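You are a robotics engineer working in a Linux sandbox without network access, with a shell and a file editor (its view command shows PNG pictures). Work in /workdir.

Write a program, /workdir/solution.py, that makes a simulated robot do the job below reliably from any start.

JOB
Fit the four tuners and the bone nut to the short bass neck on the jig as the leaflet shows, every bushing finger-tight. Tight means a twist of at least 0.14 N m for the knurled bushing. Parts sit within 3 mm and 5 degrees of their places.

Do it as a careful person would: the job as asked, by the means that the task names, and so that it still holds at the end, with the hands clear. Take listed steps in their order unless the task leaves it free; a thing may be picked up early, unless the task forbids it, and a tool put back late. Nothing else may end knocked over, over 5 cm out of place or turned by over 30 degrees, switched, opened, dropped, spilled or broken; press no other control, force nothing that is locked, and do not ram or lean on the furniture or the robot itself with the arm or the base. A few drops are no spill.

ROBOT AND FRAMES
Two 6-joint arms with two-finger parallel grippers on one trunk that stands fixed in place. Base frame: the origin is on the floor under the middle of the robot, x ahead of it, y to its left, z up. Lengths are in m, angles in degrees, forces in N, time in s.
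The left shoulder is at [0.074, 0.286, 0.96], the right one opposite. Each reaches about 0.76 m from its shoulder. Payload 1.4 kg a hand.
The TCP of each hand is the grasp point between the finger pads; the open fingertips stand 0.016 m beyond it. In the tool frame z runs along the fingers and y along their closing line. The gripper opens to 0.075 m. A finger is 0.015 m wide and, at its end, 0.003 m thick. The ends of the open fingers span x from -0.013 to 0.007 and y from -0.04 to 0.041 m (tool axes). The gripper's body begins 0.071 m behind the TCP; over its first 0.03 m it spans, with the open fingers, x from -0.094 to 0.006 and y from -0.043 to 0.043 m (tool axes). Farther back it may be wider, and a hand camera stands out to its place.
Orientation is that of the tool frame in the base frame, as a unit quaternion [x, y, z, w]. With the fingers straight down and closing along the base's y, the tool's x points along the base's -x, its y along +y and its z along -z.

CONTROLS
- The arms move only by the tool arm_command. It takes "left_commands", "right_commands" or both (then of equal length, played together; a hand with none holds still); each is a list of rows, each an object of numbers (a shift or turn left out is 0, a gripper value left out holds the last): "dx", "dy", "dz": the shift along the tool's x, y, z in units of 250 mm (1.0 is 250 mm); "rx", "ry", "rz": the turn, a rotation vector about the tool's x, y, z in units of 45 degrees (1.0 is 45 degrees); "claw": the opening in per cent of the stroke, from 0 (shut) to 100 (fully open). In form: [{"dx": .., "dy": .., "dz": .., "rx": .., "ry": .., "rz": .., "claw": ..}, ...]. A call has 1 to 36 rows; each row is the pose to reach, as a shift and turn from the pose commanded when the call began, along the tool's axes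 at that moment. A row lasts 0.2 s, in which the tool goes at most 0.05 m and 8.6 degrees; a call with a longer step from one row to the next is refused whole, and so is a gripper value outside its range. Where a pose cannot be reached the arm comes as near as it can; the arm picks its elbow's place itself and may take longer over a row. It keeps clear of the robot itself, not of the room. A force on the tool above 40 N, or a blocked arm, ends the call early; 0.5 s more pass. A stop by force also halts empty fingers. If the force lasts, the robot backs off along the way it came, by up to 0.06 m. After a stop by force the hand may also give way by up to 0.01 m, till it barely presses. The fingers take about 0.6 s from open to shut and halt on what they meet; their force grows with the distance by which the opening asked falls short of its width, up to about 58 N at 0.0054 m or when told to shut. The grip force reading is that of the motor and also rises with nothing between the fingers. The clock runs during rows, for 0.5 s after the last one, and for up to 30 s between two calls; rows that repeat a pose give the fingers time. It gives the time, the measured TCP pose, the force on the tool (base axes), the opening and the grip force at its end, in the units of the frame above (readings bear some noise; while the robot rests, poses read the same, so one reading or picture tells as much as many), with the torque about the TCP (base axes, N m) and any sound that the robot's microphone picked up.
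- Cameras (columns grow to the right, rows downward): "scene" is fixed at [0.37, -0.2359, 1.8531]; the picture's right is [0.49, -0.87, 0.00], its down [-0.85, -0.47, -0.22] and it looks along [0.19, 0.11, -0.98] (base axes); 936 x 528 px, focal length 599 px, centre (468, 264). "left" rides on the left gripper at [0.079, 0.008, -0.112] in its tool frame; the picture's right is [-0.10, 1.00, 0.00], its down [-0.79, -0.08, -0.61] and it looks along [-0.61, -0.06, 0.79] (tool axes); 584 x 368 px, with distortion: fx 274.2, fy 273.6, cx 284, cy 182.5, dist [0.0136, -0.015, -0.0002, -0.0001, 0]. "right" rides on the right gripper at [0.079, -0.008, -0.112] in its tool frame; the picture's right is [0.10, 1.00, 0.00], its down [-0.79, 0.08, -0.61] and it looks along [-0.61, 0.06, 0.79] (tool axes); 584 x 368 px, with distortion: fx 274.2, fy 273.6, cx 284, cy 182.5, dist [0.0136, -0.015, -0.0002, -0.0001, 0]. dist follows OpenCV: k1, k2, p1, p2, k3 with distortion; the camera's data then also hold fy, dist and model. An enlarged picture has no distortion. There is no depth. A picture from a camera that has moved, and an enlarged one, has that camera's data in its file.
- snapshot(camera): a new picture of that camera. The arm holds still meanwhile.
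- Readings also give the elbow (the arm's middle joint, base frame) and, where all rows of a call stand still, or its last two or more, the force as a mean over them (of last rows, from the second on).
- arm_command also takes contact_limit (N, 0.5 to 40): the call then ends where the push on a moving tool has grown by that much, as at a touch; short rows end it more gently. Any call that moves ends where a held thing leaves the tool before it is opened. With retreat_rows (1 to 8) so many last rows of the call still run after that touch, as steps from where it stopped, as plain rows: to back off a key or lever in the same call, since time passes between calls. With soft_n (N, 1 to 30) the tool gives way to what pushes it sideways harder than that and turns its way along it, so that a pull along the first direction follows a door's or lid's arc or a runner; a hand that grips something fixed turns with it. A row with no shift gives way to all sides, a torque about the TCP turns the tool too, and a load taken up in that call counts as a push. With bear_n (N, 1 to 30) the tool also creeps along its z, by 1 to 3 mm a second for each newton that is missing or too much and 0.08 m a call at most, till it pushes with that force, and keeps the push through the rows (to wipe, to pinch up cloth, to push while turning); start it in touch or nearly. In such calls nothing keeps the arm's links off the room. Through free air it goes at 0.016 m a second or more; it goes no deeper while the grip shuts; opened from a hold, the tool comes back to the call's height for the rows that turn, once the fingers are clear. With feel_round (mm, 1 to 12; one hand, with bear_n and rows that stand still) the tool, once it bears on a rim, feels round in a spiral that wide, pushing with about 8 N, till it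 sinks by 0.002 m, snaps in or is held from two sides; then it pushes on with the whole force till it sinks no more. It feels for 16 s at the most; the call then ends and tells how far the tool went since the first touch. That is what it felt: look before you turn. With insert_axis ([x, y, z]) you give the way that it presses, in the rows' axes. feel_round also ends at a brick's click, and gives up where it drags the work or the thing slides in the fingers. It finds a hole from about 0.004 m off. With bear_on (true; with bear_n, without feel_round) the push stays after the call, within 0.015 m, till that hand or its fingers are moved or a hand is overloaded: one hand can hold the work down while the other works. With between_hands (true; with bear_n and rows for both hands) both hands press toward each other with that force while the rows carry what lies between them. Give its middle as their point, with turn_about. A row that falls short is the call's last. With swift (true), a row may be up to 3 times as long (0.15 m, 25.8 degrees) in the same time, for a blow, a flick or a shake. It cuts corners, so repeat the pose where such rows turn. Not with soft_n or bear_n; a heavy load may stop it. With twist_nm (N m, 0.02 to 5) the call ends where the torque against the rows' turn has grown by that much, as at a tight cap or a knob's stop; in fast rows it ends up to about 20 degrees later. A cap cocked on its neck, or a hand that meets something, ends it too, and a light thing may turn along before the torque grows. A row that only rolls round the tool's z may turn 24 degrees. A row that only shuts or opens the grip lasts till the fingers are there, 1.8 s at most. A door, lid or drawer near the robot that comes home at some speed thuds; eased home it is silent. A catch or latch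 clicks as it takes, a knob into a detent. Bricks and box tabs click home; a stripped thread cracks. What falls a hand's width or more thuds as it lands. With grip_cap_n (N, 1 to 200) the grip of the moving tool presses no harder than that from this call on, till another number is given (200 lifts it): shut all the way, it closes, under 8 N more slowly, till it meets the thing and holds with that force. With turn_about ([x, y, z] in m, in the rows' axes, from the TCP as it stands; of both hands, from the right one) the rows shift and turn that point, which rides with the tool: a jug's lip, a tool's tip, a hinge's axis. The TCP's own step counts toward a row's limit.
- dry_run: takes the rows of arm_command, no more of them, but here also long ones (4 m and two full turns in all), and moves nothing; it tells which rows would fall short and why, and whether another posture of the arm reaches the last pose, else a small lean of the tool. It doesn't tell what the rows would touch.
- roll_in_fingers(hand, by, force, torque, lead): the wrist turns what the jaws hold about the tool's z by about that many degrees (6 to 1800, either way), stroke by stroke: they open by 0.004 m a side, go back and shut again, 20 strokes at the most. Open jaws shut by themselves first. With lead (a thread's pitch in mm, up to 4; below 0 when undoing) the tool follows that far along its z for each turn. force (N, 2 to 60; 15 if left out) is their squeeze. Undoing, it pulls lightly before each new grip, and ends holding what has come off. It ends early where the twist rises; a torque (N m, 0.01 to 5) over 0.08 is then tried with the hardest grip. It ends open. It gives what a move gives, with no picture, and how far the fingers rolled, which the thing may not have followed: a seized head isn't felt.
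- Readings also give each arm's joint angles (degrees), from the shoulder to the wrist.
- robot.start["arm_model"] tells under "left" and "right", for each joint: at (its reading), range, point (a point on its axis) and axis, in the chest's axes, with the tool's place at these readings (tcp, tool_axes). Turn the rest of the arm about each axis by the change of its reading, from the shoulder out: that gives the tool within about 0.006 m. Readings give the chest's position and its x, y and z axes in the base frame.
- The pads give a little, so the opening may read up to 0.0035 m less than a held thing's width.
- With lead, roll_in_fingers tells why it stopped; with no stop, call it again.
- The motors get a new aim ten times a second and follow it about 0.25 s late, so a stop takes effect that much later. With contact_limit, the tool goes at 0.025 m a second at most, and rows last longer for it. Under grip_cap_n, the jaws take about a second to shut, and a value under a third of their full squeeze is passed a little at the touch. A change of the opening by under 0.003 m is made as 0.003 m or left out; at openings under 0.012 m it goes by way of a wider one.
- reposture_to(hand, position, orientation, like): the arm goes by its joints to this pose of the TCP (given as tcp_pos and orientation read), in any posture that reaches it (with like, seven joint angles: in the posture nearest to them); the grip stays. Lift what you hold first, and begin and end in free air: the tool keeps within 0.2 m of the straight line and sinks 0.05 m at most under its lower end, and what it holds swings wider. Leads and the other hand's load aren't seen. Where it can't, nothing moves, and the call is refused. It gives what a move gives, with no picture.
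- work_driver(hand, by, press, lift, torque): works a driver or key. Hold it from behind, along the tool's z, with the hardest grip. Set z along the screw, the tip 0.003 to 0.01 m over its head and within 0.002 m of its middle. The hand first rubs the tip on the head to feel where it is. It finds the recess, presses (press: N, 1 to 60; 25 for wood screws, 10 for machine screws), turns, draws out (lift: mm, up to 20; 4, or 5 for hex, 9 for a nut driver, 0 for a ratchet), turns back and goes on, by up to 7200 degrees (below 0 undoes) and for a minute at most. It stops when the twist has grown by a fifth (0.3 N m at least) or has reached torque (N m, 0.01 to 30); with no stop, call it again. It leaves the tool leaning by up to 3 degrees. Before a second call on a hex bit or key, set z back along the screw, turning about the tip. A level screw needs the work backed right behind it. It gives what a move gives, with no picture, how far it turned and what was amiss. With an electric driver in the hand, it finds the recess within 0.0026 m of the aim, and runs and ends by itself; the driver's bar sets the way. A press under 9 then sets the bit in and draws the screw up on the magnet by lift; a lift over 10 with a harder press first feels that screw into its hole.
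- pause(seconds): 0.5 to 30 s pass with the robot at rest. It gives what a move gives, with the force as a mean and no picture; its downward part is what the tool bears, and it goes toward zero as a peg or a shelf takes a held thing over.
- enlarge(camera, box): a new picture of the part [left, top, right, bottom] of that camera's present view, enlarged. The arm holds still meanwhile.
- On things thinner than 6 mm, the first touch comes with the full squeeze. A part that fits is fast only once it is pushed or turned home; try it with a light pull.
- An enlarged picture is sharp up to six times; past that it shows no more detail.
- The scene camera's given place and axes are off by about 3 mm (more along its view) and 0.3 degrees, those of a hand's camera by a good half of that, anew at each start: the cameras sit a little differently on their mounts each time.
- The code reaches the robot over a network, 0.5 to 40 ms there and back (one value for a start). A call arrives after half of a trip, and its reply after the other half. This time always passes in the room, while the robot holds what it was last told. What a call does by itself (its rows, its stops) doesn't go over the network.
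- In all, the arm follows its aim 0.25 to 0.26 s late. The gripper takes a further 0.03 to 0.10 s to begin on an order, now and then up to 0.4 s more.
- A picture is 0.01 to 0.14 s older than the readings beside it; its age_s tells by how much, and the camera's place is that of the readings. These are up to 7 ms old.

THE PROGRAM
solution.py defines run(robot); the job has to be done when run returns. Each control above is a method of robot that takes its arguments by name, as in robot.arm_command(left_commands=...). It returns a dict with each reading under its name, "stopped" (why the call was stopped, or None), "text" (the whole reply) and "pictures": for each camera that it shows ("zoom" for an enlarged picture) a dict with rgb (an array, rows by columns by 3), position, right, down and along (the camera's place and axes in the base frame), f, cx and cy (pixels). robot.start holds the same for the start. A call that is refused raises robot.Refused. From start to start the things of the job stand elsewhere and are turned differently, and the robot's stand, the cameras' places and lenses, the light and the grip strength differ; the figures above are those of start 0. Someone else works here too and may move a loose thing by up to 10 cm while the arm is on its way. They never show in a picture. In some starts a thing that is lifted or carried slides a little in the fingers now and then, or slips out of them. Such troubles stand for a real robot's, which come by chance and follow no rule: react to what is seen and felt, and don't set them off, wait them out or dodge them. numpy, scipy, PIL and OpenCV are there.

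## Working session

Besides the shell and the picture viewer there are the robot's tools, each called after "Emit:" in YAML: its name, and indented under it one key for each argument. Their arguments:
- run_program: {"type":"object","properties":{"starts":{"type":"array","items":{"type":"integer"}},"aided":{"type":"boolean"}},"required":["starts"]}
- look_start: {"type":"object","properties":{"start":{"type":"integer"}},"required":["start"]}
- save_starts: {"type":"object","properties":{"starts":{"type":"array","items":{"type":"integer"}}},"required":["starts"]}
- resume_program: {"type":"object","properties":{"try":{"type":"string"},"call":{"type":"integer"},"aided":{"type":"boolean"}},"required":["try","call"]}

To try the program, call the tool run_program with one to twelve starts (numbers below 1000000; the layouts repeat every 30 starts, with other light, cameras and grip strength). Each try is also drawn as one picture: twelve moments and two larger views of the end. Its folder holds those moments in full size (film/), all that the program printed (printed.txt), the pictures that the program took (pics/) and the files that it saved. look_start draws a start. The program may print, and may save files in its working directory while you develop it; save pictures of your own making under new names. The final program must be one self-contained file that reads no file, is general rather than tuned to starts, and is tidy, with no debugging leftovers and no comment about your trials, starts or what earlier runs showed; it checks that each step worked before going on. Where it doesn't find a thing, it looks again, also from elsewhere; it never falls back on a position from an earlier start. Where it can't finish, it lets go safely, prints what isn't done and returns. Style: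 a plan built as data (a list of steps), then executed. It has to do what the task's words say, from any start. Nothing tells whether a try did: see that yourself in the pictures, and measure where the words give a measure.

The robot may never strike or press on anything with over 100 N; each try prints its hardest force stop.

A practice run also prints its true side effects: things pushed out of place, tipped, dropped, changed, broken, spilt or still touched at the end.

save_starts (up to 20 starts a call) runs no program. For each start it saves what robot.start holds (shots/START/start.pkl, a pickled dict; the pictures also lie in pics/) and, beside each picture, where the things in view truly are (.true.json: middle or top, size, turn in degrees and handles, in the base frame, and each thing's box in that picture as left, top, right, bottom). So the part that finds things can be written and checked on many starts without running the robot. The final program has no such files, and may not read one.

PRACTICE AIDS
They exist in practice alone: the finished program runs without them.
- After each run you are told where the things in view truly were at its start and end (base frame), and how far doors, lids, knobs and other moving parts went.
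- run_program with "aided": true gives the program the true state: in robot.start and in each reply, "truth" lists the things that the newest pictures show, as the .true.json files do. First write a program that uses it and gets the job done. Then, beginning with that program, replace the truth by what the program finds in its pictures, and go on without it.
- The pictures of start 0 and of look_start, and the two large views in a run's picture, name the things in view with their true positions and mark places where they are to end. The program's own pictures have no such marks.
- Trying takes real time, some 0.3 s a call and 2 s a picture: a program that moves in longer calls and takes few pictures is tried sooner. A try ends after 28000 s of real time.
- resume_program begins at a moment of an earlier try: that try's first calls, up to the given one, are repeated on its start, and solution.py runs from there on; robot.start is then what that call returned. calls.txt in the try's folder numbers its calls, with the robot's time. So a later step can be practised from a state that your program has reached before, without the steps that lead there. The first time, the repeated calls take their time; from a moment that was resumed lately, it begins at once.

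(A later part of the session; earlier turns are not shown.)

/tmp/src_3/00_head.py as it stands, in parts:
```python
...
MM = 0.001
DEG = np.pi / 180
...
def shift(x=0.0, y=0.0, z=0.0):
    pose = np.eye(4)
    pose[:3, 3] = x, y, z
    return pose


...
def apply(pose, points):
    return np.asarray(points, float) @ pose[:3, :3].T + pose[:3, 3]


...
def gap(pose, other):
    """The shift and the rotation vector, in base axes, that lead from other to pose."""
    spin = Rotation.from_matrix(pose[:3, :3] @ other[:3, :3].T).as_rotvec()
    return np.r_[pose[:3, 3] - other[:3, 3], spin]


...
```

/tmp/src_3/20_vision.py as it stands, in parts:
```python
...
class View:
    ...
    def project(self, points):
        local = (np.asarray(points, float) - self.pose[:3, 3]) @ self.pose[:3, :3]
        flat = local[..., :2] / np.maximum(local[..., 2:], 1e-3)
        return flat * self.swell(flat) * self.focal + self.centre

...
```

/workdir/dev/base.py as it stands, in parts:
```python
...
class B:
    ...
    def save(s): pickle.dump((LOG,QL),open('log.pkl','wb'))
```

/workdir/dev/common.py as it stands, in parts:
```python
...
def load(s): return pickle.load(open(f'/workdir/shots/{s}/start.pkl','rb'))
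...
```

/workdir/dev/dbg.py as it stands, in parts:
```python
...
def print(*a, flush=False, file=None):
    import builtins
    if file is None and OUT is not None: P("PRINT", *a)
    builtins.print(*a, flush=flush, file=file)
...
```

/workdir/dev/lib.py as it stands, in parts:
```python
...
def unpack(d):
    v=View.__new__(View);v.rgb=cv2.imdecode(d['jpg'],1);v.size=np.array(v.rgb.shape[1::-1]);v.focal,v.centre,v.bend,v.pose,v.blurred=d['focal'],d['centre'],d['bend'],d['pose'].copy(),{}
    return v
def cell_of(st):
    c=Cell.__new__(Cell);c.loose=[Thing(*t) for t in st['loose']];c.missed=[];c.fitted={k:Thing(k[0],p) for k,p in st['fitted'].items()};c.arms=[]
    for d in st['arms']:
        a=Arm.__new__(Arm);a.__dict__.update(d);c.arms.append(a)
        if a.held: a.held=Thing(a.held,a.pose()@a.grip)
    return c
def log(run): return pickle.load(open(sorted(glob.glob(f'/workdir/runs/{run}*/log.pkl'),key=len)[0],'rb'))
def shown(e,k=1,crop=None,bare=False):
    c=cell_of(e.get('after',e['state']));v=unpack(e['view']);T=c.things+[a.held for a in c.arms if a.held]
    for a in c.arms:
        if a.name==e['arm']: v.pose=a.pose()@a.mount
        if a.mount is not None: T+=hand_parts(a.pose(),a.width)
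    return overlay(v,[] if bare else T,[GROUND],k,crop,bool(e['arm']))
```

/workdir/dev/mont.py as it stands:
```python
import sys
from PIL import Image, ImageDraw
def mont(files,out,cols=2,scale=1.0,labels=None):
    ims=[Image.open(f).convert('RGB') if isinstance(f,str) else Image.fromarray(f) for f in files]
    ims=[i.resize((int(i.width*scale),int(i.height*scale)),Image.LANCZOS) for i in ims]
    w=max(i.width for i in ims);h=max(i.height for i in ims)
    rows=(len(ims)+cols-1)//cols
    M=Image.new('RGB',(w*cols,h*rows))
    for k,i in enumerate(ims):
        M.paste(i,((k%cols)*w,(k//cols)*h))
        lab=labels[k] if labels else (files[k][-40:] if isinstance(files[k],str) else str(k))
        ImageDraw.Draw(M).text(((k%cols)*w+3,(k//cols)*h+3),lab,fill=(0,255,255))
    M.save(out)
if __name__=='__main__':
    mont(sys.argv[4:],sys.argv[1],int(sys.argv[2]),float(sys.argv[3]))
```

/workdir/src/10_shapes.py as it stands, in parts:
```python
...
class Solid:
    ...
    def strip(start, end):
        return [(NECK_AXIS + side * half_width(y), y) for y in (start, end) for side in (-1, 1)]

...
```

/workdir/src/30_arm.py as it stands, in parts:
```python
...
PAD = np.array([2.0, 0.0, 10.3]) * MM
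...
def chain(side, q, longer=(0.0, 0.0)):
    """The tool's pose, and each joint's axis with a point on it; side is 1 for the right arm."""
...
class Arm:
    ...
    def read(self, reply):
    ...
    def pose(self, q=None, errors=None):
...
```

```bash
cd /workdir/dev; cat > t101.py <<'E'
from lib import *
def six(g): return np.r_[g[:3] / MM, g[3:] / DEG]
s,a,b=sys.argv[1],int(sys.argv[2]),int(sys.argv[3])
S=pickle.load(open(glob.glob(f'/workdir/runs/{s}*/sends.pkl')[0],'rb'))
for d in S:
    if a<=d['n']<=b:
        p0,p1=(chain(d['side'],d[k])[0]@shift(*PAD) for k in('q0','q1'))
        print(d['n'],d['by'][:2],six(gap(p1,p0)),'dq',d['q1']-d['q0'],'lag',d['aims'][-1]-d['r1'],d['force'],d['width'])
E
python t101.py 042_start18 536 545; python t101.py 042_start135 495 504;  python t101.py 042_start97 552 560; python t101.py 042_start17 484 498
```

```text
536 ['step', 'settle'] [ 0.15  0.16  1.58  0.47 -0.07 -0.37] dq [ 0.02 -0.09 -0.15  0.19 -0.01 -0.6 ] lag [-0.09 -0.22  0.01 -0.25  0.01 -0.35] [-0.8, -0.3, -0.2] 0.0039
538 ['press', 'press'] [-1.27  0.65 -7.79  0.17  0.55  0.02] dq [-0.02  0.63  0.17 -0.22  0.   -0.  ] lag [-0.05  1.94 -0.25  0.12 -0.    0.06] [-3.2, 1.2, 3.4] 0.0039
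540 ['bear', 'has_sunk'] [-0.07 -0.1  -5.33  0.09  0.27 -0.01] dq [ 0.01  0.67 -0.28 -0.11  0.   -0.  ] lag [-0.06  1.97 -0.02  0.28 -0.    0.06] [-5.5, 1.2, 3.1] 0.0039
542 ['let_go', 'leave_fitted'] [ 0.8   0.1   0.88 -0.03 -0.11  0.03] dq [-0.03  0.09 -0.3   0.1   0.01  0.  ] lag [-0.04  1.22  0.14 -0.13 -0.    0.05] [-0.5, -0.1, 1.4] 0.0039
543 ['fingers', 'fingers'] [-0.06 -0.59 -0.02 -0.02 -0.04 -0.05] dq [ 0.05 -0.    0.04 -0.08 -0.01  0.  ] lag [-0.09  1.22  0.1  -0.06  0.01  0.05] [-1.3, 0.3, 0.4] 0.0179
544 ['follow', 'rise'] [-0.24  0.27 18.72 -0.13 -0.42  0.02] dq [-0.02 -1.94 -0.21  1.72 -0.    0.  ] lag [-0.06 -2.11  0.06  0.69  0.01  0.05] [1.9, 0.1, -1.8] 0.0179
545 ['follow', 'travel'] [-825.32  453.51  128.62  -40.17   25.38  116.14] dq [-137.71  -57.55   45.7    50.19  -11.97  -10.  ] lag [ 0.21  1.01 -0.59  0.08 -0.55 -0.34] [-1.0, 1.2, 1.5] 0.0179
495 ['step', 'settle'] [-0.61  0.72 -0.89 -0.19  0.12  0.3 ] dq [-0.08 -0.1   0.33 -0.11 -0.01  0.3 ] lag [ 0.05 -0.26  0.77  0.11 -0.12  0.62] [2.2, -0.7, 0.6] 0.0038
497 ['press', 'press'] [-1.75 -0.01 -8.74  0.24  0.7  -0.06] dq [ 0.06  0.81 -0.   -0.1   0.11 -0.1 ] lag [-0.09  1.93 -0.1   0.09 -0.24  0.14] [-4.1, -0.1, 1.7] 0.0038
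499 ['bear', 'has_sunk'] [ 0.15 -0.11 -3.01  0.01  0.06 -0.01] dq [ 0.01  0.33 -0.01 -0.27  0.   -0.  ] lag [-0.1   2.32 -0.1   0.36 -0.24  0.14] [-5.6, 1.4, 3.4] 0.0038
501 ['let_go', 'leave_fitted'] [ 2.15 -0.15  1.06 -0.11 -0.17 -0.03] dq [-0.04  0.69 -1.53  0.66 -0.12  0.01] lag [ 0.01  0.63  1.29 -0.59 -0.01  0.03] [-5.1, 2.0, 0.8] 0.0038
502 ['fingers', 'fingers'] [ 0.14 -0.27  0.16 -0.01 -0.01 -0.02] dq [ 0.02  0.06 -0.15  0.08 -0.01  0.  ] lag [-0.01  0.58  1.43 -0.67 -0.01  0.02] [-1.0, 0.8, 2.6] 0.0178
503 ['follow', 'rise'] [ 1.52  0.25 21.9  -0.09 -0.82  0.04] dq [-0.04 -1.59 -1.38  2.15  0.01 -0.  ] lag [ 0.   -2.44  1.14  0.19 -0.13  0.03] [2.9, -0.4, 0.2] 0.0178
504 ['follow', 'travel'] [-819.82  352.58  139.41  -27.58   18.14  112.9 ] dq [-126.99  -60.86   58.12   30.12   -5.38   -9.76] lag [ 0.01 -0.23  0.39  0.03 -0.6  -0.46] [-1.1, 1.2, 0.3] 0.0178
553 ['press', 'press'] [-2.57 -0.17 -9.78  0.21  0.95 -0.07] dq [ 0.07  0.99  0.08 -0.1   0.   -0.  ] lag [-0.17  1.67 -0.17  0.26  0.02  0.03] [-0.4, -1.1, 0.6] 0.004
555 ['bear', 'has_sunk'] [-1.02  0.51 -3.22  0.05  0.32  0.03] dq [-0.04  0.22  0.23 -0.13 -0.02  0.01] lag [-0.13  2.26 -0.37  0.39  0.04  0.03] [-5.2, 0.4, 3.2] 0.004
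557 ['let_go', 'leave_fitted'] [ 1.07 -0.07  0.85 -0.08 -0.02  0.01] dq [-0.04  0.33 -0.83  0.46 -0.09 -0.  ] lag [-0.05  0.8   0.6  -0.22  0.11  0.04] [-0.6, -1.1, 1.8] 0.004
558 ['fingers', 'fingers'] [ 0.2  -1.2   0.47 -0.23 -0.08 -0.03] dq [ 0.05 -0.05  0.03 -0.1  -0.18  0.09] lag [-0.1   0.85  0.58 -0.13  0.3  -0.06] [-1.9, -0.5, 2.0] 0.0178
559 ['follow', 'rise'] [ 0.3   0.36 21.31 -0.18 -0.94 -0.05] dq [-0.04 -2.2  -0.38  1.62 -0.02 -0.09] lag [-0.05 -2.01  0.22  0.56  0.04  0.13] [3.7, -2.0, -0.3] 0.0178
560 ['follow', 'travel'] [-719.04  405.92  141.51   -7.18    8.74  119.51] dq [-132.47  -53.57   50.6    11.79   -2.02  -12.67] lag [ 0.01 -0.06  0.24 -0.07 -0.3  -0.22] [-0.7, 0.7, 1.7] 0.0178
485 ['press', 'press'] [-1.57 -0.44 -6.23  0.1   0.45 -0.06] dq [ 0.07  0.44  0.31 -0.29  0.01 -0.01] lag [-0.06  2.14 -0.43  0.39 -0.03  0.16] [0.1, 0.6, 2.1] 0.0038
487 ['bear', 'has_sunk'] [ 0.36  0.85 -0.58 -0.01 -0.04  0.08] dq [-0.08  0.08  0.01 -0.12 -0.01  0.  ] lag [ 0.02  2.79 -0.44  0.52 -0.02  0.16] [-3.5, 0.2, 3.3] 0.0038
489 ['follow', 'rise'] [-1.13 -0.26  6.55  0.01  0.11 -0.04] dq [ 0.04 -0.74 -0.14  0.99 -0.01  0.  ] lag [-0.03 -2.1   0.04  0.68  0.    0.15] [5.2, -0.8, -0.8] 0.0038
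491 ['step', 'settle'] [ 1.98 -0.21  1.96  0.02 -0.6  -0.14] dq [-0.  -0.1  0.1 -0.6 -0.  -0.2] lag [ 0.01 -0.18 -0.21 -1.06 -0.01 -0.47] [-1.3, 0.3, -0.9] 0.0038
492 ['step', 'settle'] [ 0.95 -0.51  0.97 -0.11 -0.29  0.05] dq [ 0.03 -0.03  0.01 -0.28  0.02  0.1 ] lag [-0.02 -0.25 -0.12 -0.97 -0.03  0.04] [1.9, -0.1, 0.1] 0.0038
494 ['press', 'press'] [-1.44  0.42 -8.9   0.11  0.65  0.  ] dq [-0.02  0.84  0.03 -0.21 -0.02  0.  ] lag [ 0.02  1.94 -0.15  0.26  0.01  0.13] [-3.7, 0.8, 2.5] 0.0038
496 ['bear', 'has_sunk'] [ 0.09 -0.2  -0.55 -0.   -0.01 -0.02] dq [ 0.02  0.07  0.   -0.09 -0.    0.  ] lag [ 0.01  2.6  -0.15  0.34  0.01  0.13] [-5.5, 1.2, 2.9] 0.0038
498 ['follow', 'rise'] [-1.35 -0.47  4.51  0.12  0.24 -0.02] dq [ 0.09 -0.49 -0.23  0.98  0.1  -0.  ] lag [-0.08 -2.33  0.13  0.62 -0.11  0.13] [2.4, -0.1, -0.7] 0.0038
```

```bash
cd /workdir/dev; cat > t102.py <<'E'
from lib import *
ims=[]
for s,ns in (('042_start18',(537,539,541)),('042_start17',(484,486,522))):
    L=log(s)
    for n in ns:
        e=[e for e in L if e['n']==n and e['tag']=='look'][0]
        c=cell_of(e.get('after',e['state'])); a=[a for a in c.arms if a.name==e['arm']][0]
        v=unpack(e['view']); v.pose=a.pose()@a.mount
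        x,y=v.project(apply(a.held.pose,(0,0,0.005))).astype(int)
        ims.append(shown(e,6,(x-40,y-50,x+40,y+50)))
Image.fromarray(np.vstack([np.hstack(ims[:3]),np.hstack(ims[3:])])).save('/tmp/a.png')
E
python t102.py
```

```text
(no output)
```

View /tmp/a.png

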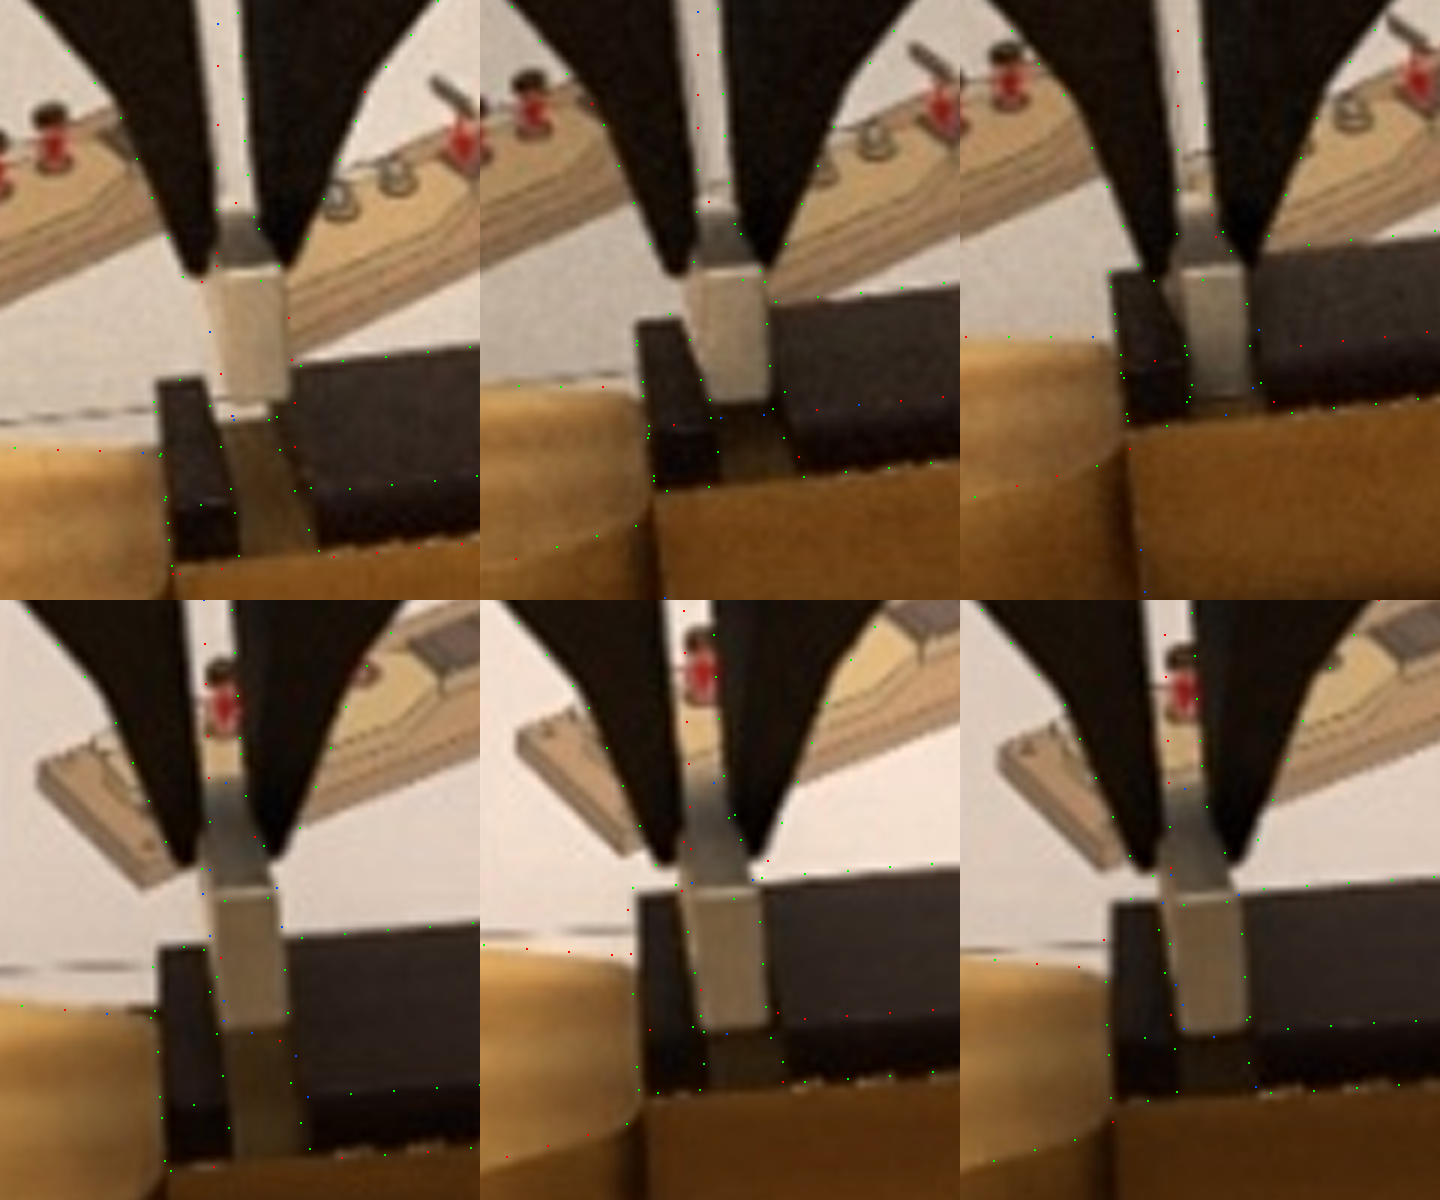

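```bash
cd /workdir; for f in runs/042_*/log.txt; do python - $f <<'E'
import sys,re
t=open(sys.argv[1]).read().split('STEP ')[1:]
out=[]
for s in t:
    n=len([l for l in s.split('\n') if ' press ' in l and 'None' not in l and float(l.split('part')[1].strip(' []').split()[-1].strip(']'))>15 and float(l.split('part')[1].strip(' []').split()[0])>580])
    out.append(s.split()[0][0]+str(n))
print(sys.argv[1][5:18],' '.join(out))
E
done; sed -n '/STEP the neck/,/STEP washer 1/p' runs/042_start44/log.txt | cut -c1-200 | head -120
```

```text
042_start135/ t1 t4 t1 t1 t1 w1 w1 w1 w1 b1 b1 b1 b1 t6
042_start17/l t1 t1 t1 t1 t2 w1 w1 w1 w1 b1 b1 b1 b1 t7
042_start18/l t4 t1 t1 t1 t4 w1 w1 w1 w1 b1 b1 b1 b1 t2
042_start19/l t1 t1 t16 t0
042_start32/l t8 t1 t2 t1 t1 w1 w1 w1 w1 b1 b1 b1 b3 t2
042_start44/l t1 t1 t1 t3 t12
042_start46/l t3 t1 t1 t1 t2 w1 w1 w1 w1 b1 b1 b1 b1 t1
042_start75/l t1 t1 t1 t1 t1 w1 w1 w1 w1 b1 b1 b1 b1 t4
042_start76/l t1 t1 t2 t1 t1 w1 w1 w1 w1 b1 b1 b1 b1 t2
042_start97/l t3 t1 t5 t1 t2 w1 w1 w2 w1 b1 b1 b1 b1 t5
[131 195s] STEP the neck over the posts
[131 195s] LEG neck left y -300 cant 22 lean -35 roll 2 width 43.6 cost 1.6 cpu 2.4
[133 205s] look l [ 0.7 -0.   0.4  0.1 -0.1 -0.2] q 0.78 n 693 cpu 0.2 el 97/97 c 0
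[133 205s]  refit neck [-0.3 -0.   0.  -0.  -0.   0. ] q 0.78 n 198 at [-97.5  31.6  -0. ]
[135 208s]  settle [ 2.8  2.   1.  -0.1  0.1  0.2] -> [-1.9  1.7 -1.9  0.2  1.   0. ] 1 steps 
[137 210s] look l [ 0.4  0.7  0.1 -0.1 -0.2  0. ] q 0.83 n 564 cpu 0.1 el 94/94 c 0
[139 212s]  settle [ 1.4 -1.4 -3.2  0.   0.7 -0. ] -> [-0.6  0.4 -0.4  0.6  1.  -0.1] 2 steps 
[140 214s]  fingers 0.0 -> 45.0  58 N
[142 217s] look l [ 1.  -0.2  1.6 -0.1 -0.3 -0. ] q 0.78 n 311 cpu 0.1 el 94/94 c 1
[143 217s]  refit neck [0. 0. 0. 0. 0. 0.] q 0.18 n 841 at [-95.3  32.1  24.7]
[143 217s] PRINT the neck over the posts: the neck is not seen in the fingers
[145 219s] look l [ 0.1  0.3  0.1  0.  -0.   0. ] q 0.79 n 384 cpu 0.1 el 95/95 c 1
[145 219s]  refit neck [-1.3  0.5 13.6  2.2 -1.4  0. ] q 0.72 n 154 at [-97.8  33.4  35.8]
[147 222s]  settle [ 13.9  -6.5 -20.8  -3.6  -2.6   0. ] -> [-0.9  0.5 -1.5 -0.3  0.7  0.5] 2 steps 
[148 224s]  press [ -3.5   0.9 -11.3   0.3   1.1  -0. ] of 16.5 F [-0.3, 0.8, 0.0] part [571.1 391.5   6.6]
[150 226s]  fingers 61.0 -> 60.8  0 N
[154 236s] ABOVE neck False q 0.34 n 339
[163 236s] SURVEY [('bushing', 4), ('washer', 4), ('neck', 1), ('rest', 1), ('nut', 1)]
[163 236s] LEG neck left y -300 cant 22 lean -35 roll 2 width 43.6 cost 1.6 cpu 2.4
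[165 252s] look l [-0.5 -1.2 -0.6  0.1  0.3 -0.1] q 0.78 n 703 cpu 0.2 el 97/97 c 2
[165 252s]  refit neck [ 0.  0.  0. -0. -0. -0.] q 0.79 n 201 at [-100.7   30.2   -0. ]
[167 254s]  settle [ 2.4  2.1  2.5 -0.4 -0.5 -0. ] -> [ 1.4  0.7  1.7 -0.1 -0.4  0.2] 1 steps 
[169 256s] look l [ 0.5  0.8  0.  -0.1 -0.2  0. ] q 0.82 n 565 cpu 0.2 el 93/93 c 1
[171 258s]  settle [ 1.8  0.6 -0.9  0.  -0.3 -0. ] -> [ 0.6 -1.3 -0.6 -0.8  0.1 -0.4] 2 steps 
[172 260s]  fingers 0.0 -> 45.0  57 N
[174 263s] look l [ 0.1 -0.   0.9  0.  -0.1  0. ] q 0.78 n 382 cpu 0.1 el 93/93 c 1
[175 263s]  refit neck [-0.3 -0.8 -4.  -0.8 -0.9 -0.6] q 0.73 n 899 at [-99.4  30.2  21.5]
[175 263s]   head [-99.7  29.7  -1.5  -0.9  -1.2   0. ] w 45.0 F [0.2, 0.0, -3.2] lag [ 0.  -0.6 -0.4 -1.9 -0.5 -0.3]
[177 266s] look l [-0.1  0.4 -0.4  0.1  0.   0.1] q 0.75 n 409 cpu 0.3 el 87/87 c 1
[178 266s]  refit neck [ 1.8  0.1 -0.5 -0.3  0.1 -0.5] q 0.73 n 988 at [-99.2  32.7  81.6]
[178 266s]   head [-99.3  32.   57.6   0.1   0.2   0.1] w 45.0 F [0.0, -0.1, -3.0] lag [ 0.  -0.6 -0.7 -2.1 -0.7 -0.1]
[180 270s] look l [-0.2 -0.8 -0.3  0.   0.1  0. ] q 0.66 n 241 cpu 0.3 el 38/38 c 1
[181 270s]  refit neck [ 0.1  0.6  0.  -0.1  0.1 -0. ] q 0.77 n 1032 at [-3.3  3.8 85.8]
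[181 270s]   head [-3.1  3.7 60.9  0.8 -1.6  0.4] w 45.0 F [-4.9, 0.2, -3.9] lag [ 0.2  0.5 -2.9 -1.2 -0.4 -0.7]
[183 273s]  settle [  7.6  -5.3 -12.9  -0.6  -2.6  -0.4] -> [-0.5 -0.9  3.3  0.6 -0.5 -0.1] 2 steps 
[184 273s] look l [ 0.1 -0.1  0.4 -0.   0.1  0. ] q 0.62 n 204 cpu 0.2 el 39/38 c 1
[185 273s]  refit neck [-0.1 -0.1  0.4 -0.1 -0.1  0. ] q 0.76 n 973 at [ 2.   0.2 69.5]
[185 273s]   head [ 1.9  0.2 45.5  0.1 -2.1  0.2] w 45.0 F [0.5, -0.3, -3.0] lag [-0.  -0.5 -1.3 -1.1 -1.5  0.2]
[185 273s]  settle [-0.2 -0.8  2.5  0.7 -0.6 -0.1]
[186 276s]  press [ -2.1   1.  -14.3   0.6   0.8  -0.5] of 20.5 F [-3.1, 1.0, -2.0] part [667.2 363.6  58.3]
[187 276s] look l [ 0.   0.2  0.   0.  -0.  -0. ] q 0.62 n 256 cpu 0.2 el 39/39 c 1
[188 276s]  refit neck [-2.  -0.1  5.6  1.1 -0.   0.3] q 0.77 n 1014 at [ 0.3  1.5 64. ]
[188 276s]   head [ 0.1  1.2 37.8  1.8 -1.4 -0.1] w 45.0 F [-3.1, 1.0, -2.0] lag [-0.1  0.5 -0.8 -1.7 -0.6  0.3]
[190 278s] look l [-0.   0.   0.1 -0.   0.  -0. ] q 0.66 n 228 cpu 0.2 el 39/39 c 1
[191 278s]  refit neck [-0.4 -0.2  0.6  0.1  0.   0.1] q 0.76 n 1037 at [-0.9  1.9 81. ]
[191 278s]   head [-1.2  1.7 54.9  1.8 -1.7 -0. ] w 45.0 F [-0.8, 0.0, -3.1] lag [-0.1 -0.7 -0.8 -2.2 -0.5 -0.4]
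[196 285s]  settle [ 4.6 -2.9 -6.9 -1.4 -1.9  0. ] -> [ 1.  -0.6  2.1 -0.5 -0.6 -0.2] 5 steps FAILED
[197 285s] look l [-0.2  0.  -0.  -0.   0.  -0. ] q 0.66 n 224 cpu 0.2 el 40/40 c 1
[198 285s]  refit neck [-0.2 -0.2 -1.3 -0.1  0.1  0. ] q 0.78 n 977 at [ 0.5 -0.  70. ]
[198 285s]   head [ 0.4 -0.1 44.7  1.1 -2.1  0.2] w 45.0 F [-4.5, 1.6, -4.1] lag [-0.2 -0.7 -0.5 -2.7 -0.5  0.2]
[199 287s]  settle [ 1.1 -0.4  3.3 -0.3 -0.6 -0.2] -> [ 0.9 -0.5 -0.3 -0.4 -0.6 -0.1] 1 steps 
[200 287s] look l [-0.   0.  -0.1  0.   0.  -0. ] q 0.67 n 224 cpu 0.2 el 40/40 c 1
[201 287s]  refit neck [-0.3  0.1 -0.3  0.2  0.1  0.1] q 0.77 n 1036 at [ 1.2 -0.  73.2]
[201 287s]   head [ 1.1 -0.2 47.8  1.2 -2.3  0.2] w 45.0 F [2.6, -1.2, -4.6] lag [-0.1 -3.8 -0.9 -2.1 -1.4 -1.1]
[201 287s]  settle [ 1.  -0.6  0.2 -0.6 -0.6 -0.2]
[202 290s]  press [ -2.9   1.3 -17.    0.8   1.1  -0.7] of 22.8 F [-4.3, 0.8, -2.3] part [666.4 363.6  60.3]
[203 290s] look l [-0.1  0.2  0.2  0.  -0.  -0. ] q 0.64 n 260 cpu 0.2 el 40/40 c 1
[204 290s]  refit neck [-2.5 -1.5  4.1  0.6  0.2  0.5] q 0.30 n 1029 at [-1.   0.2 64.6]
[204 290s]   head [-1.3 -0.1 37.5  2.6 -1.1 -0.1] w 45.0 F [-4.3, 0.8, -2.3] lag [-0.1  0.3 -0.6 -2.  -0.5  0.5]
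[206 292s] look l [-0.1 -0.   0.2 -0.   0.   0. ] q 0.63 n 256 cpu 0.3 el 41/41 c 1
[207 292s]  refit neck [ 0.8  0.9  2.7  0.4 -0.4 -0.1] q 0.77 n 1025 at [-2.3  2.5 81.2]
[207 292s]   head [-2.9  2.1 53.6  3.  -1.6 -0.3] w 45.0 F [-1.9, 0.3, -3.9] lag [-0.1 -0.7 -1.5 -1.8 -0.5 -0.2]
[211 298s]  settle [ 6.2 -3.3 -5.6 -2.6 -2.   0.3] -> [-0.5 -0.4  0.4  0.4 -0.5 -0. ] 4 steps 
[212 298s] look l [-0.   0.  -0.1  0.  -0.  -0. ] q 0.66 n 233 cpu 0.2 el 41/41 c 1
[213 298s]  refit neck [-0.3  0.4 -1.5 -0.1  0.1  0. ] q 0.79 n 1033 at [ 2.7  0.  70.4]
[213 298s]   head [ 2.4  0.  46.2  0.2 -2.3  0.1] w 45.0 F [-2.8, 0.8, -3.7] lag [-0.  -0.6 -0.8 -3.7 -0.7 -0.5]
[213 298s]  settle [-0.6 -0.6  1.8  0.6 -0.4 -0. ]
[214 300s]  press [ -3.1   0.7 -14.5   0.6   1.1  -0.4] of 21.2 F [-3.7, 0.2, -1.9] part [666.2 363.2  58.8]
[215 300s] look l [ 0.1  0.1  0.  -0.  -0.   0. ] q 0.63 n 249 cpu 0.2 el 41/41 c 1
[216 300s]  refit neck [-0.8  0.4  4.   0.6 -0.1  0.1] q 0.77 n 1011 at [ 0.6  1.4 62.8]
[216 300s]   head [ 0.1  1.2 37.2  1.4 -1.4 -0.2] w 45.0 F [-3.7, 0.2, -1.9] lag [-0.1  0.6 -0.8 -2.1 -0.7  0.2]
[218 303s] look l [ 0.1 -0.1  0.  -0.   0.   0. ] q 0.66 n 234 cpu 0.2 el 41/41 c 1
[219 303s]  refit neck [-0.2 -0.3  0.6  0.1 -0.   0.1] q 0.77 n 1028 at [-0.3  1.8 78.4]
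[219 303s]   head [-0.8  1.7 52.8  1.3 -1.8 -0.2] w 45.0 F [0.1, -0.2, -3.2] lag [-0.  -0.9 -0.7 -2.1 -0.7 -0.3]
[221 306s]  settle [ 3.9 -2.7 -4.8 -0.8 -1.7  0.2] -> [ 0.3  0.4  2.5  0.  -0.6 -0.1] 2 steps 
[222 306s] look l [ 0.1 -0.  -0.1  0.  -0.   0. ] q 0.65 n 231 cpu 0.2 el 41/41 c 1
[223 306s]  refit neck [-0.2  0.7 -1.2 -0.1  0.1  0. ] q 0.79 n 1029 at [ 1.4 -0.2 69.1]
[223 306s]   head [ 1.3 -0.3 44.3  0.6 -2.1  0.1] w 45.0 F [-3.8, 1.1, -3.1] lag [-0.1 -0.2 -0.6 -2.4 -0.7  0.2]
[223 306s]  settle [ 0.1 -0.2  3.7  0.2 -0.5 -0.1]
[224 309s]  press [ -3.    0.5 -11.1   0.5   0.9  -0.4] of 19.3 F [-2.4, -0.2, -1.4] part [664.8 362.6  60.3]
[225 309s] look l [ 0.   0.2  0.   0.  -0.  -0. ] q 0.64 n 245 cpu 0.2 el 41/41 c 1
[226 309s]  refit neck [-1.   0.5  4.2  0.7 -0.   0.2] q 0.77 n 1035 at [-1.   1.1 64.5]
[226 309s]   head [-1.3  0.9 38.4  1.8 -1.3 -0.1] w 45.0 F [-2.4, -0.2, -1.4] lag [-0.1  0.9 -1.2 -1.8 -0.7  0.1]
[227 312s] PRINT the neck over the posts: the neck does not go over the posts
[229 315s] look l [-0.2 -0.1  0.4 -0.  -0.1 -0. ] q 0.80 n 431 cpu 0.3 el 92/92 c 1
[229 315s]  refit neck [-0.2  0.  -2.7 -0.4 -0.2 -0. ] q 0.56 n 167 at [-103.3   31.2   16. ]
[230 316s]  settle [ 9.4 -3.3 -1.  -0.8 -2.3  0.2] -> [-0.  -0.1 -0.2 -0.   0.   0.1] 1 steps 
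[231 318s]  press [ -4.3   1.4 -12.4   0.4   1.3   0. ] of 15.2 F [-0.9, 0.3, -2.4] part [565.5 391.3   4.9]
[233 321s]  fingers 61.0 -> 60.8  0 N
[237 330s] ABOVE neck False q 0.34 n 340
[246 330s] SURVEY [('bushing', 4), ('washer', 4), ('neck', 1), ('rest', 1), ('nut', 1)]
[246 330s] LEG neck left y -300 cant 22 lean -35 roll 2 width 43.6 cost 1.6 cpu 2.4
[248 346s] look l [ 0.2 -0.7 -0.7  0.1  0.2 -0.1] q 0.78 n 712 cpu 0.2 el 98/97 c 2
[248 346s]  refit neck [ 0. -0.  0. -0. -0. -0.] q 0.76 n 199 at [-105.    29.7   -0. ]
[250 349s]  settle [ 2.9  1.5  2.3 -0.5 -0.7  0.1] -> [-0.3 -0.1  0.9 -0.1 -0.1  0.1] 1 steps 
[252 350s] look l [ 0.4  0.8  0.1 -0.1 -0.2  0. ] q 0.82 n 566 cpu 0.3 el 94/94 c 1
[253 352s]  settle [ 1.6 -0.8 -1.4 -0.   0.1 -0.1] -> [ 1.2 -0.6 -0.6  0.2  0.6 -0.2] 1 steps 
[254 354s]  fingers 0.0 -> 45.0  58 N
[256 356s] look l [-0.1  0.2  0.6  0.  -0.1 -0. ] q 0.80 n 403 cpu 0.1 el 96/96 c 1
[257 356s]  refit neck [-1.2  0.1 -3.8 -0.7 -1.  -0.4] q 0.74 n 902 at [-106.3   30.5   21.1]
[257 356s]   head [-105.9   30.    -2.    -0.7   -1.     0.7] w 45.0 F [-1.3, 0.0, -3.1] lag [-0.  -0.4 -0.7 -2.3 -0.5 -0.2]
[259 359s] look l [ 0.1  0.2 -0.3  0.1  0.   0.1] q 0.75 n 406 cpu 0.3 el 89/89 c 1
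[260 359s]  refit neck [ 1.1  0.   0.2 -0.1  0.2 -0.3] q 0.69 n 984 at [-102.2   30.6   80.7]
[260 359s]   head [-101.6   30.    56.9   -0.2   -0.1    0.7] w 45.0 F [-0.7, 0.5, -3.3] lag [ 0.2 -0.4 -1.  -1.7 -0.4  0.1]
[262 363s] look l [-0.  -0.3 -0.5  0.   0.1 -0. ] q 0.63 n 226 cpu 0.2 el 40/40 c 1
[263 363s]  refit neck [-0.1 -0.4  0.  -0.   0.2 -0. ] q 0.78 n 1022 at [ 1.4 -0.3 85.7]
[263 363s]   head [ 1.4 -0.3 61.   0.6 -2.2  0.2] w 45.0 F [0.5, -1.3, -3.2] lag [-0.1 -0.6 -0.6 -1.9 -0.4 -0.7]
[268 370s]  settle [  3.1  -1.3 -13.   -0.4  -2.1  -0.2] -> [ 3.2 -1.6  0.7  0.  -1.3 -0.2] 5 steps FAILED
[269 370s] look l [-0.2 -0.   0.3 -0.   0.  -0. ] q 0.67 n 230 cpu 0.2 el 43/43 c 1
[270 370s]  refit neck [-0.1 -1.  -0.6 -0.1 -0.1  0. ] q 0.77 n 1048 at [-1.4 -0.  71.6]
[270 370s]   head [-1.4 -0.1 46.9  0.5 -1.6  0.2] w 45.0 F [-5.5, 1.6, -3.6] lag [-0.1 -0.8 -0.5 -2.7 -0.5 -0.4]
[271 372s]  settle [ 3.4 -0.6  1.1  0.2 -1.2 -0.2] -> [-0.2  0.  -0.2  0.3 -0.5 -0.1] 1 steps 
[272 372s] look l [-0.2 -0.1  0.1 -0.   0.   0. ] q 0.65 n 229 cpu 0.2 el 43/43 c 1
[273 372s]  refit neck [ 0.1 -0.2 -0.1 -0.   0.  -0. ] q 0.78 n 1027 at [ 2.4 -1.  72.4]
[273 372s]   head [ 2.2 -1.1 48.   0.3 -2.5  0.1] w 45.0 F [-1.3, -0.3, -3.6] lag [-0.1 -0.6 -0.9 -3.9 -0.7 -1.1]
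[273 372s]  settle [-0.   0.3 -0.   0.3 -0.5 -0. ]
[274 374s]  press [ -3.4   0.9 -17.2   0.7   1.2  -0.5] of 23.0 F [-2.7, 0.4, -2.0] part [666.  362.3  58.7]
[275 374s] look l [-0.1  0.  -0.2 -0.   0.   0. ] q 0.63 n 253 cpu 0.2 el 43/43 c 1
[276 374s]  refit neck [-0.4  0.5  3.7  0.5 -0.1  0. ] q 0.77 n 1019 at [ 0.5  0.6 62.1]
[276 374s]   head [-0.1  0.4 36.3  1.5 -1.3 -0.4] w 45.0 F [-2.7, 0.4, -2.0] lag [-0.1  0.5 -0.8 -2.2 -0.5  0.2]
```

```bash
cd /workdir/dev; cat > t103.py <<'E'
from lib import *
ims=[]
L=log('042_start44')
for n in (185,188,276,143):
    e=[e for e in L if e['n']==n and e['tag']=='zoom'][0]
    ims.append(shown(e,1))
print(unpack(e['view']).pose, ims[0].shape)
Image.fromarray(np.vstack([np.hstack(ims[:2]),np.hstack(ims[2:])])).save('/tmp/a.png')
E
python t103.py; tail -5 ../runs/042_start44/log.txt;  cat ../runs/042_start44/printed.txt
```

```text
[[-0.74 -0.38  0.55 -0.01]
 [-0.67  0.42 -0.61  0.71]
 [-0.   -0.82 -0.57  1.38]
 [ 0.    0.    0.    1.  ]] (528, 936, 3)
[431 548s]  refit neck [ 1.4  0.3 17.8  2.6  0.  -0. ] q 0.58 n 167 at [-96.4  30.9  32.7]
[434 552s]  settle [ 13.1  -4.5 -17.7  -4.6  -4.7   0.4] -> [-0.4  1.1  1.5 -0.6 -1.1 -0.2] 3 steps 
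[435 554s]  press [-1.2  0.2 -4.   0.2  0.1 -0.4] of 13.5 F [-2.4, 0.3, 0.3] part [575.9 389.7  10.6]
[437 557s]  fingers 61.0 -> 60.8  0 N
[440 566s] LEFT ['the neck over the posts', 'washer 1 on its post', 'washer 2 on its post', 'washer 3 on its post', 'washer 4 on its post', 'bushing 1 on its post', 'bushing 2 on its post', 'bushing 3 on its post', 'bushing 4 on its post', 'the nut in its slot']
the neck over the posts: the neck is not seen in the fingers
the neck over the posts: the neck does not go over the posts
the neck over the posts: the neck does not go over the posts
the neck over the posts: the neck is not seen in the fingers
the neck over the posts: the left arm was stopped: stopped in row 1 (left hand): the held thing left the tool; the commanded pose is now the measured one
the neck over the posts: the neck does not go over the posts
```

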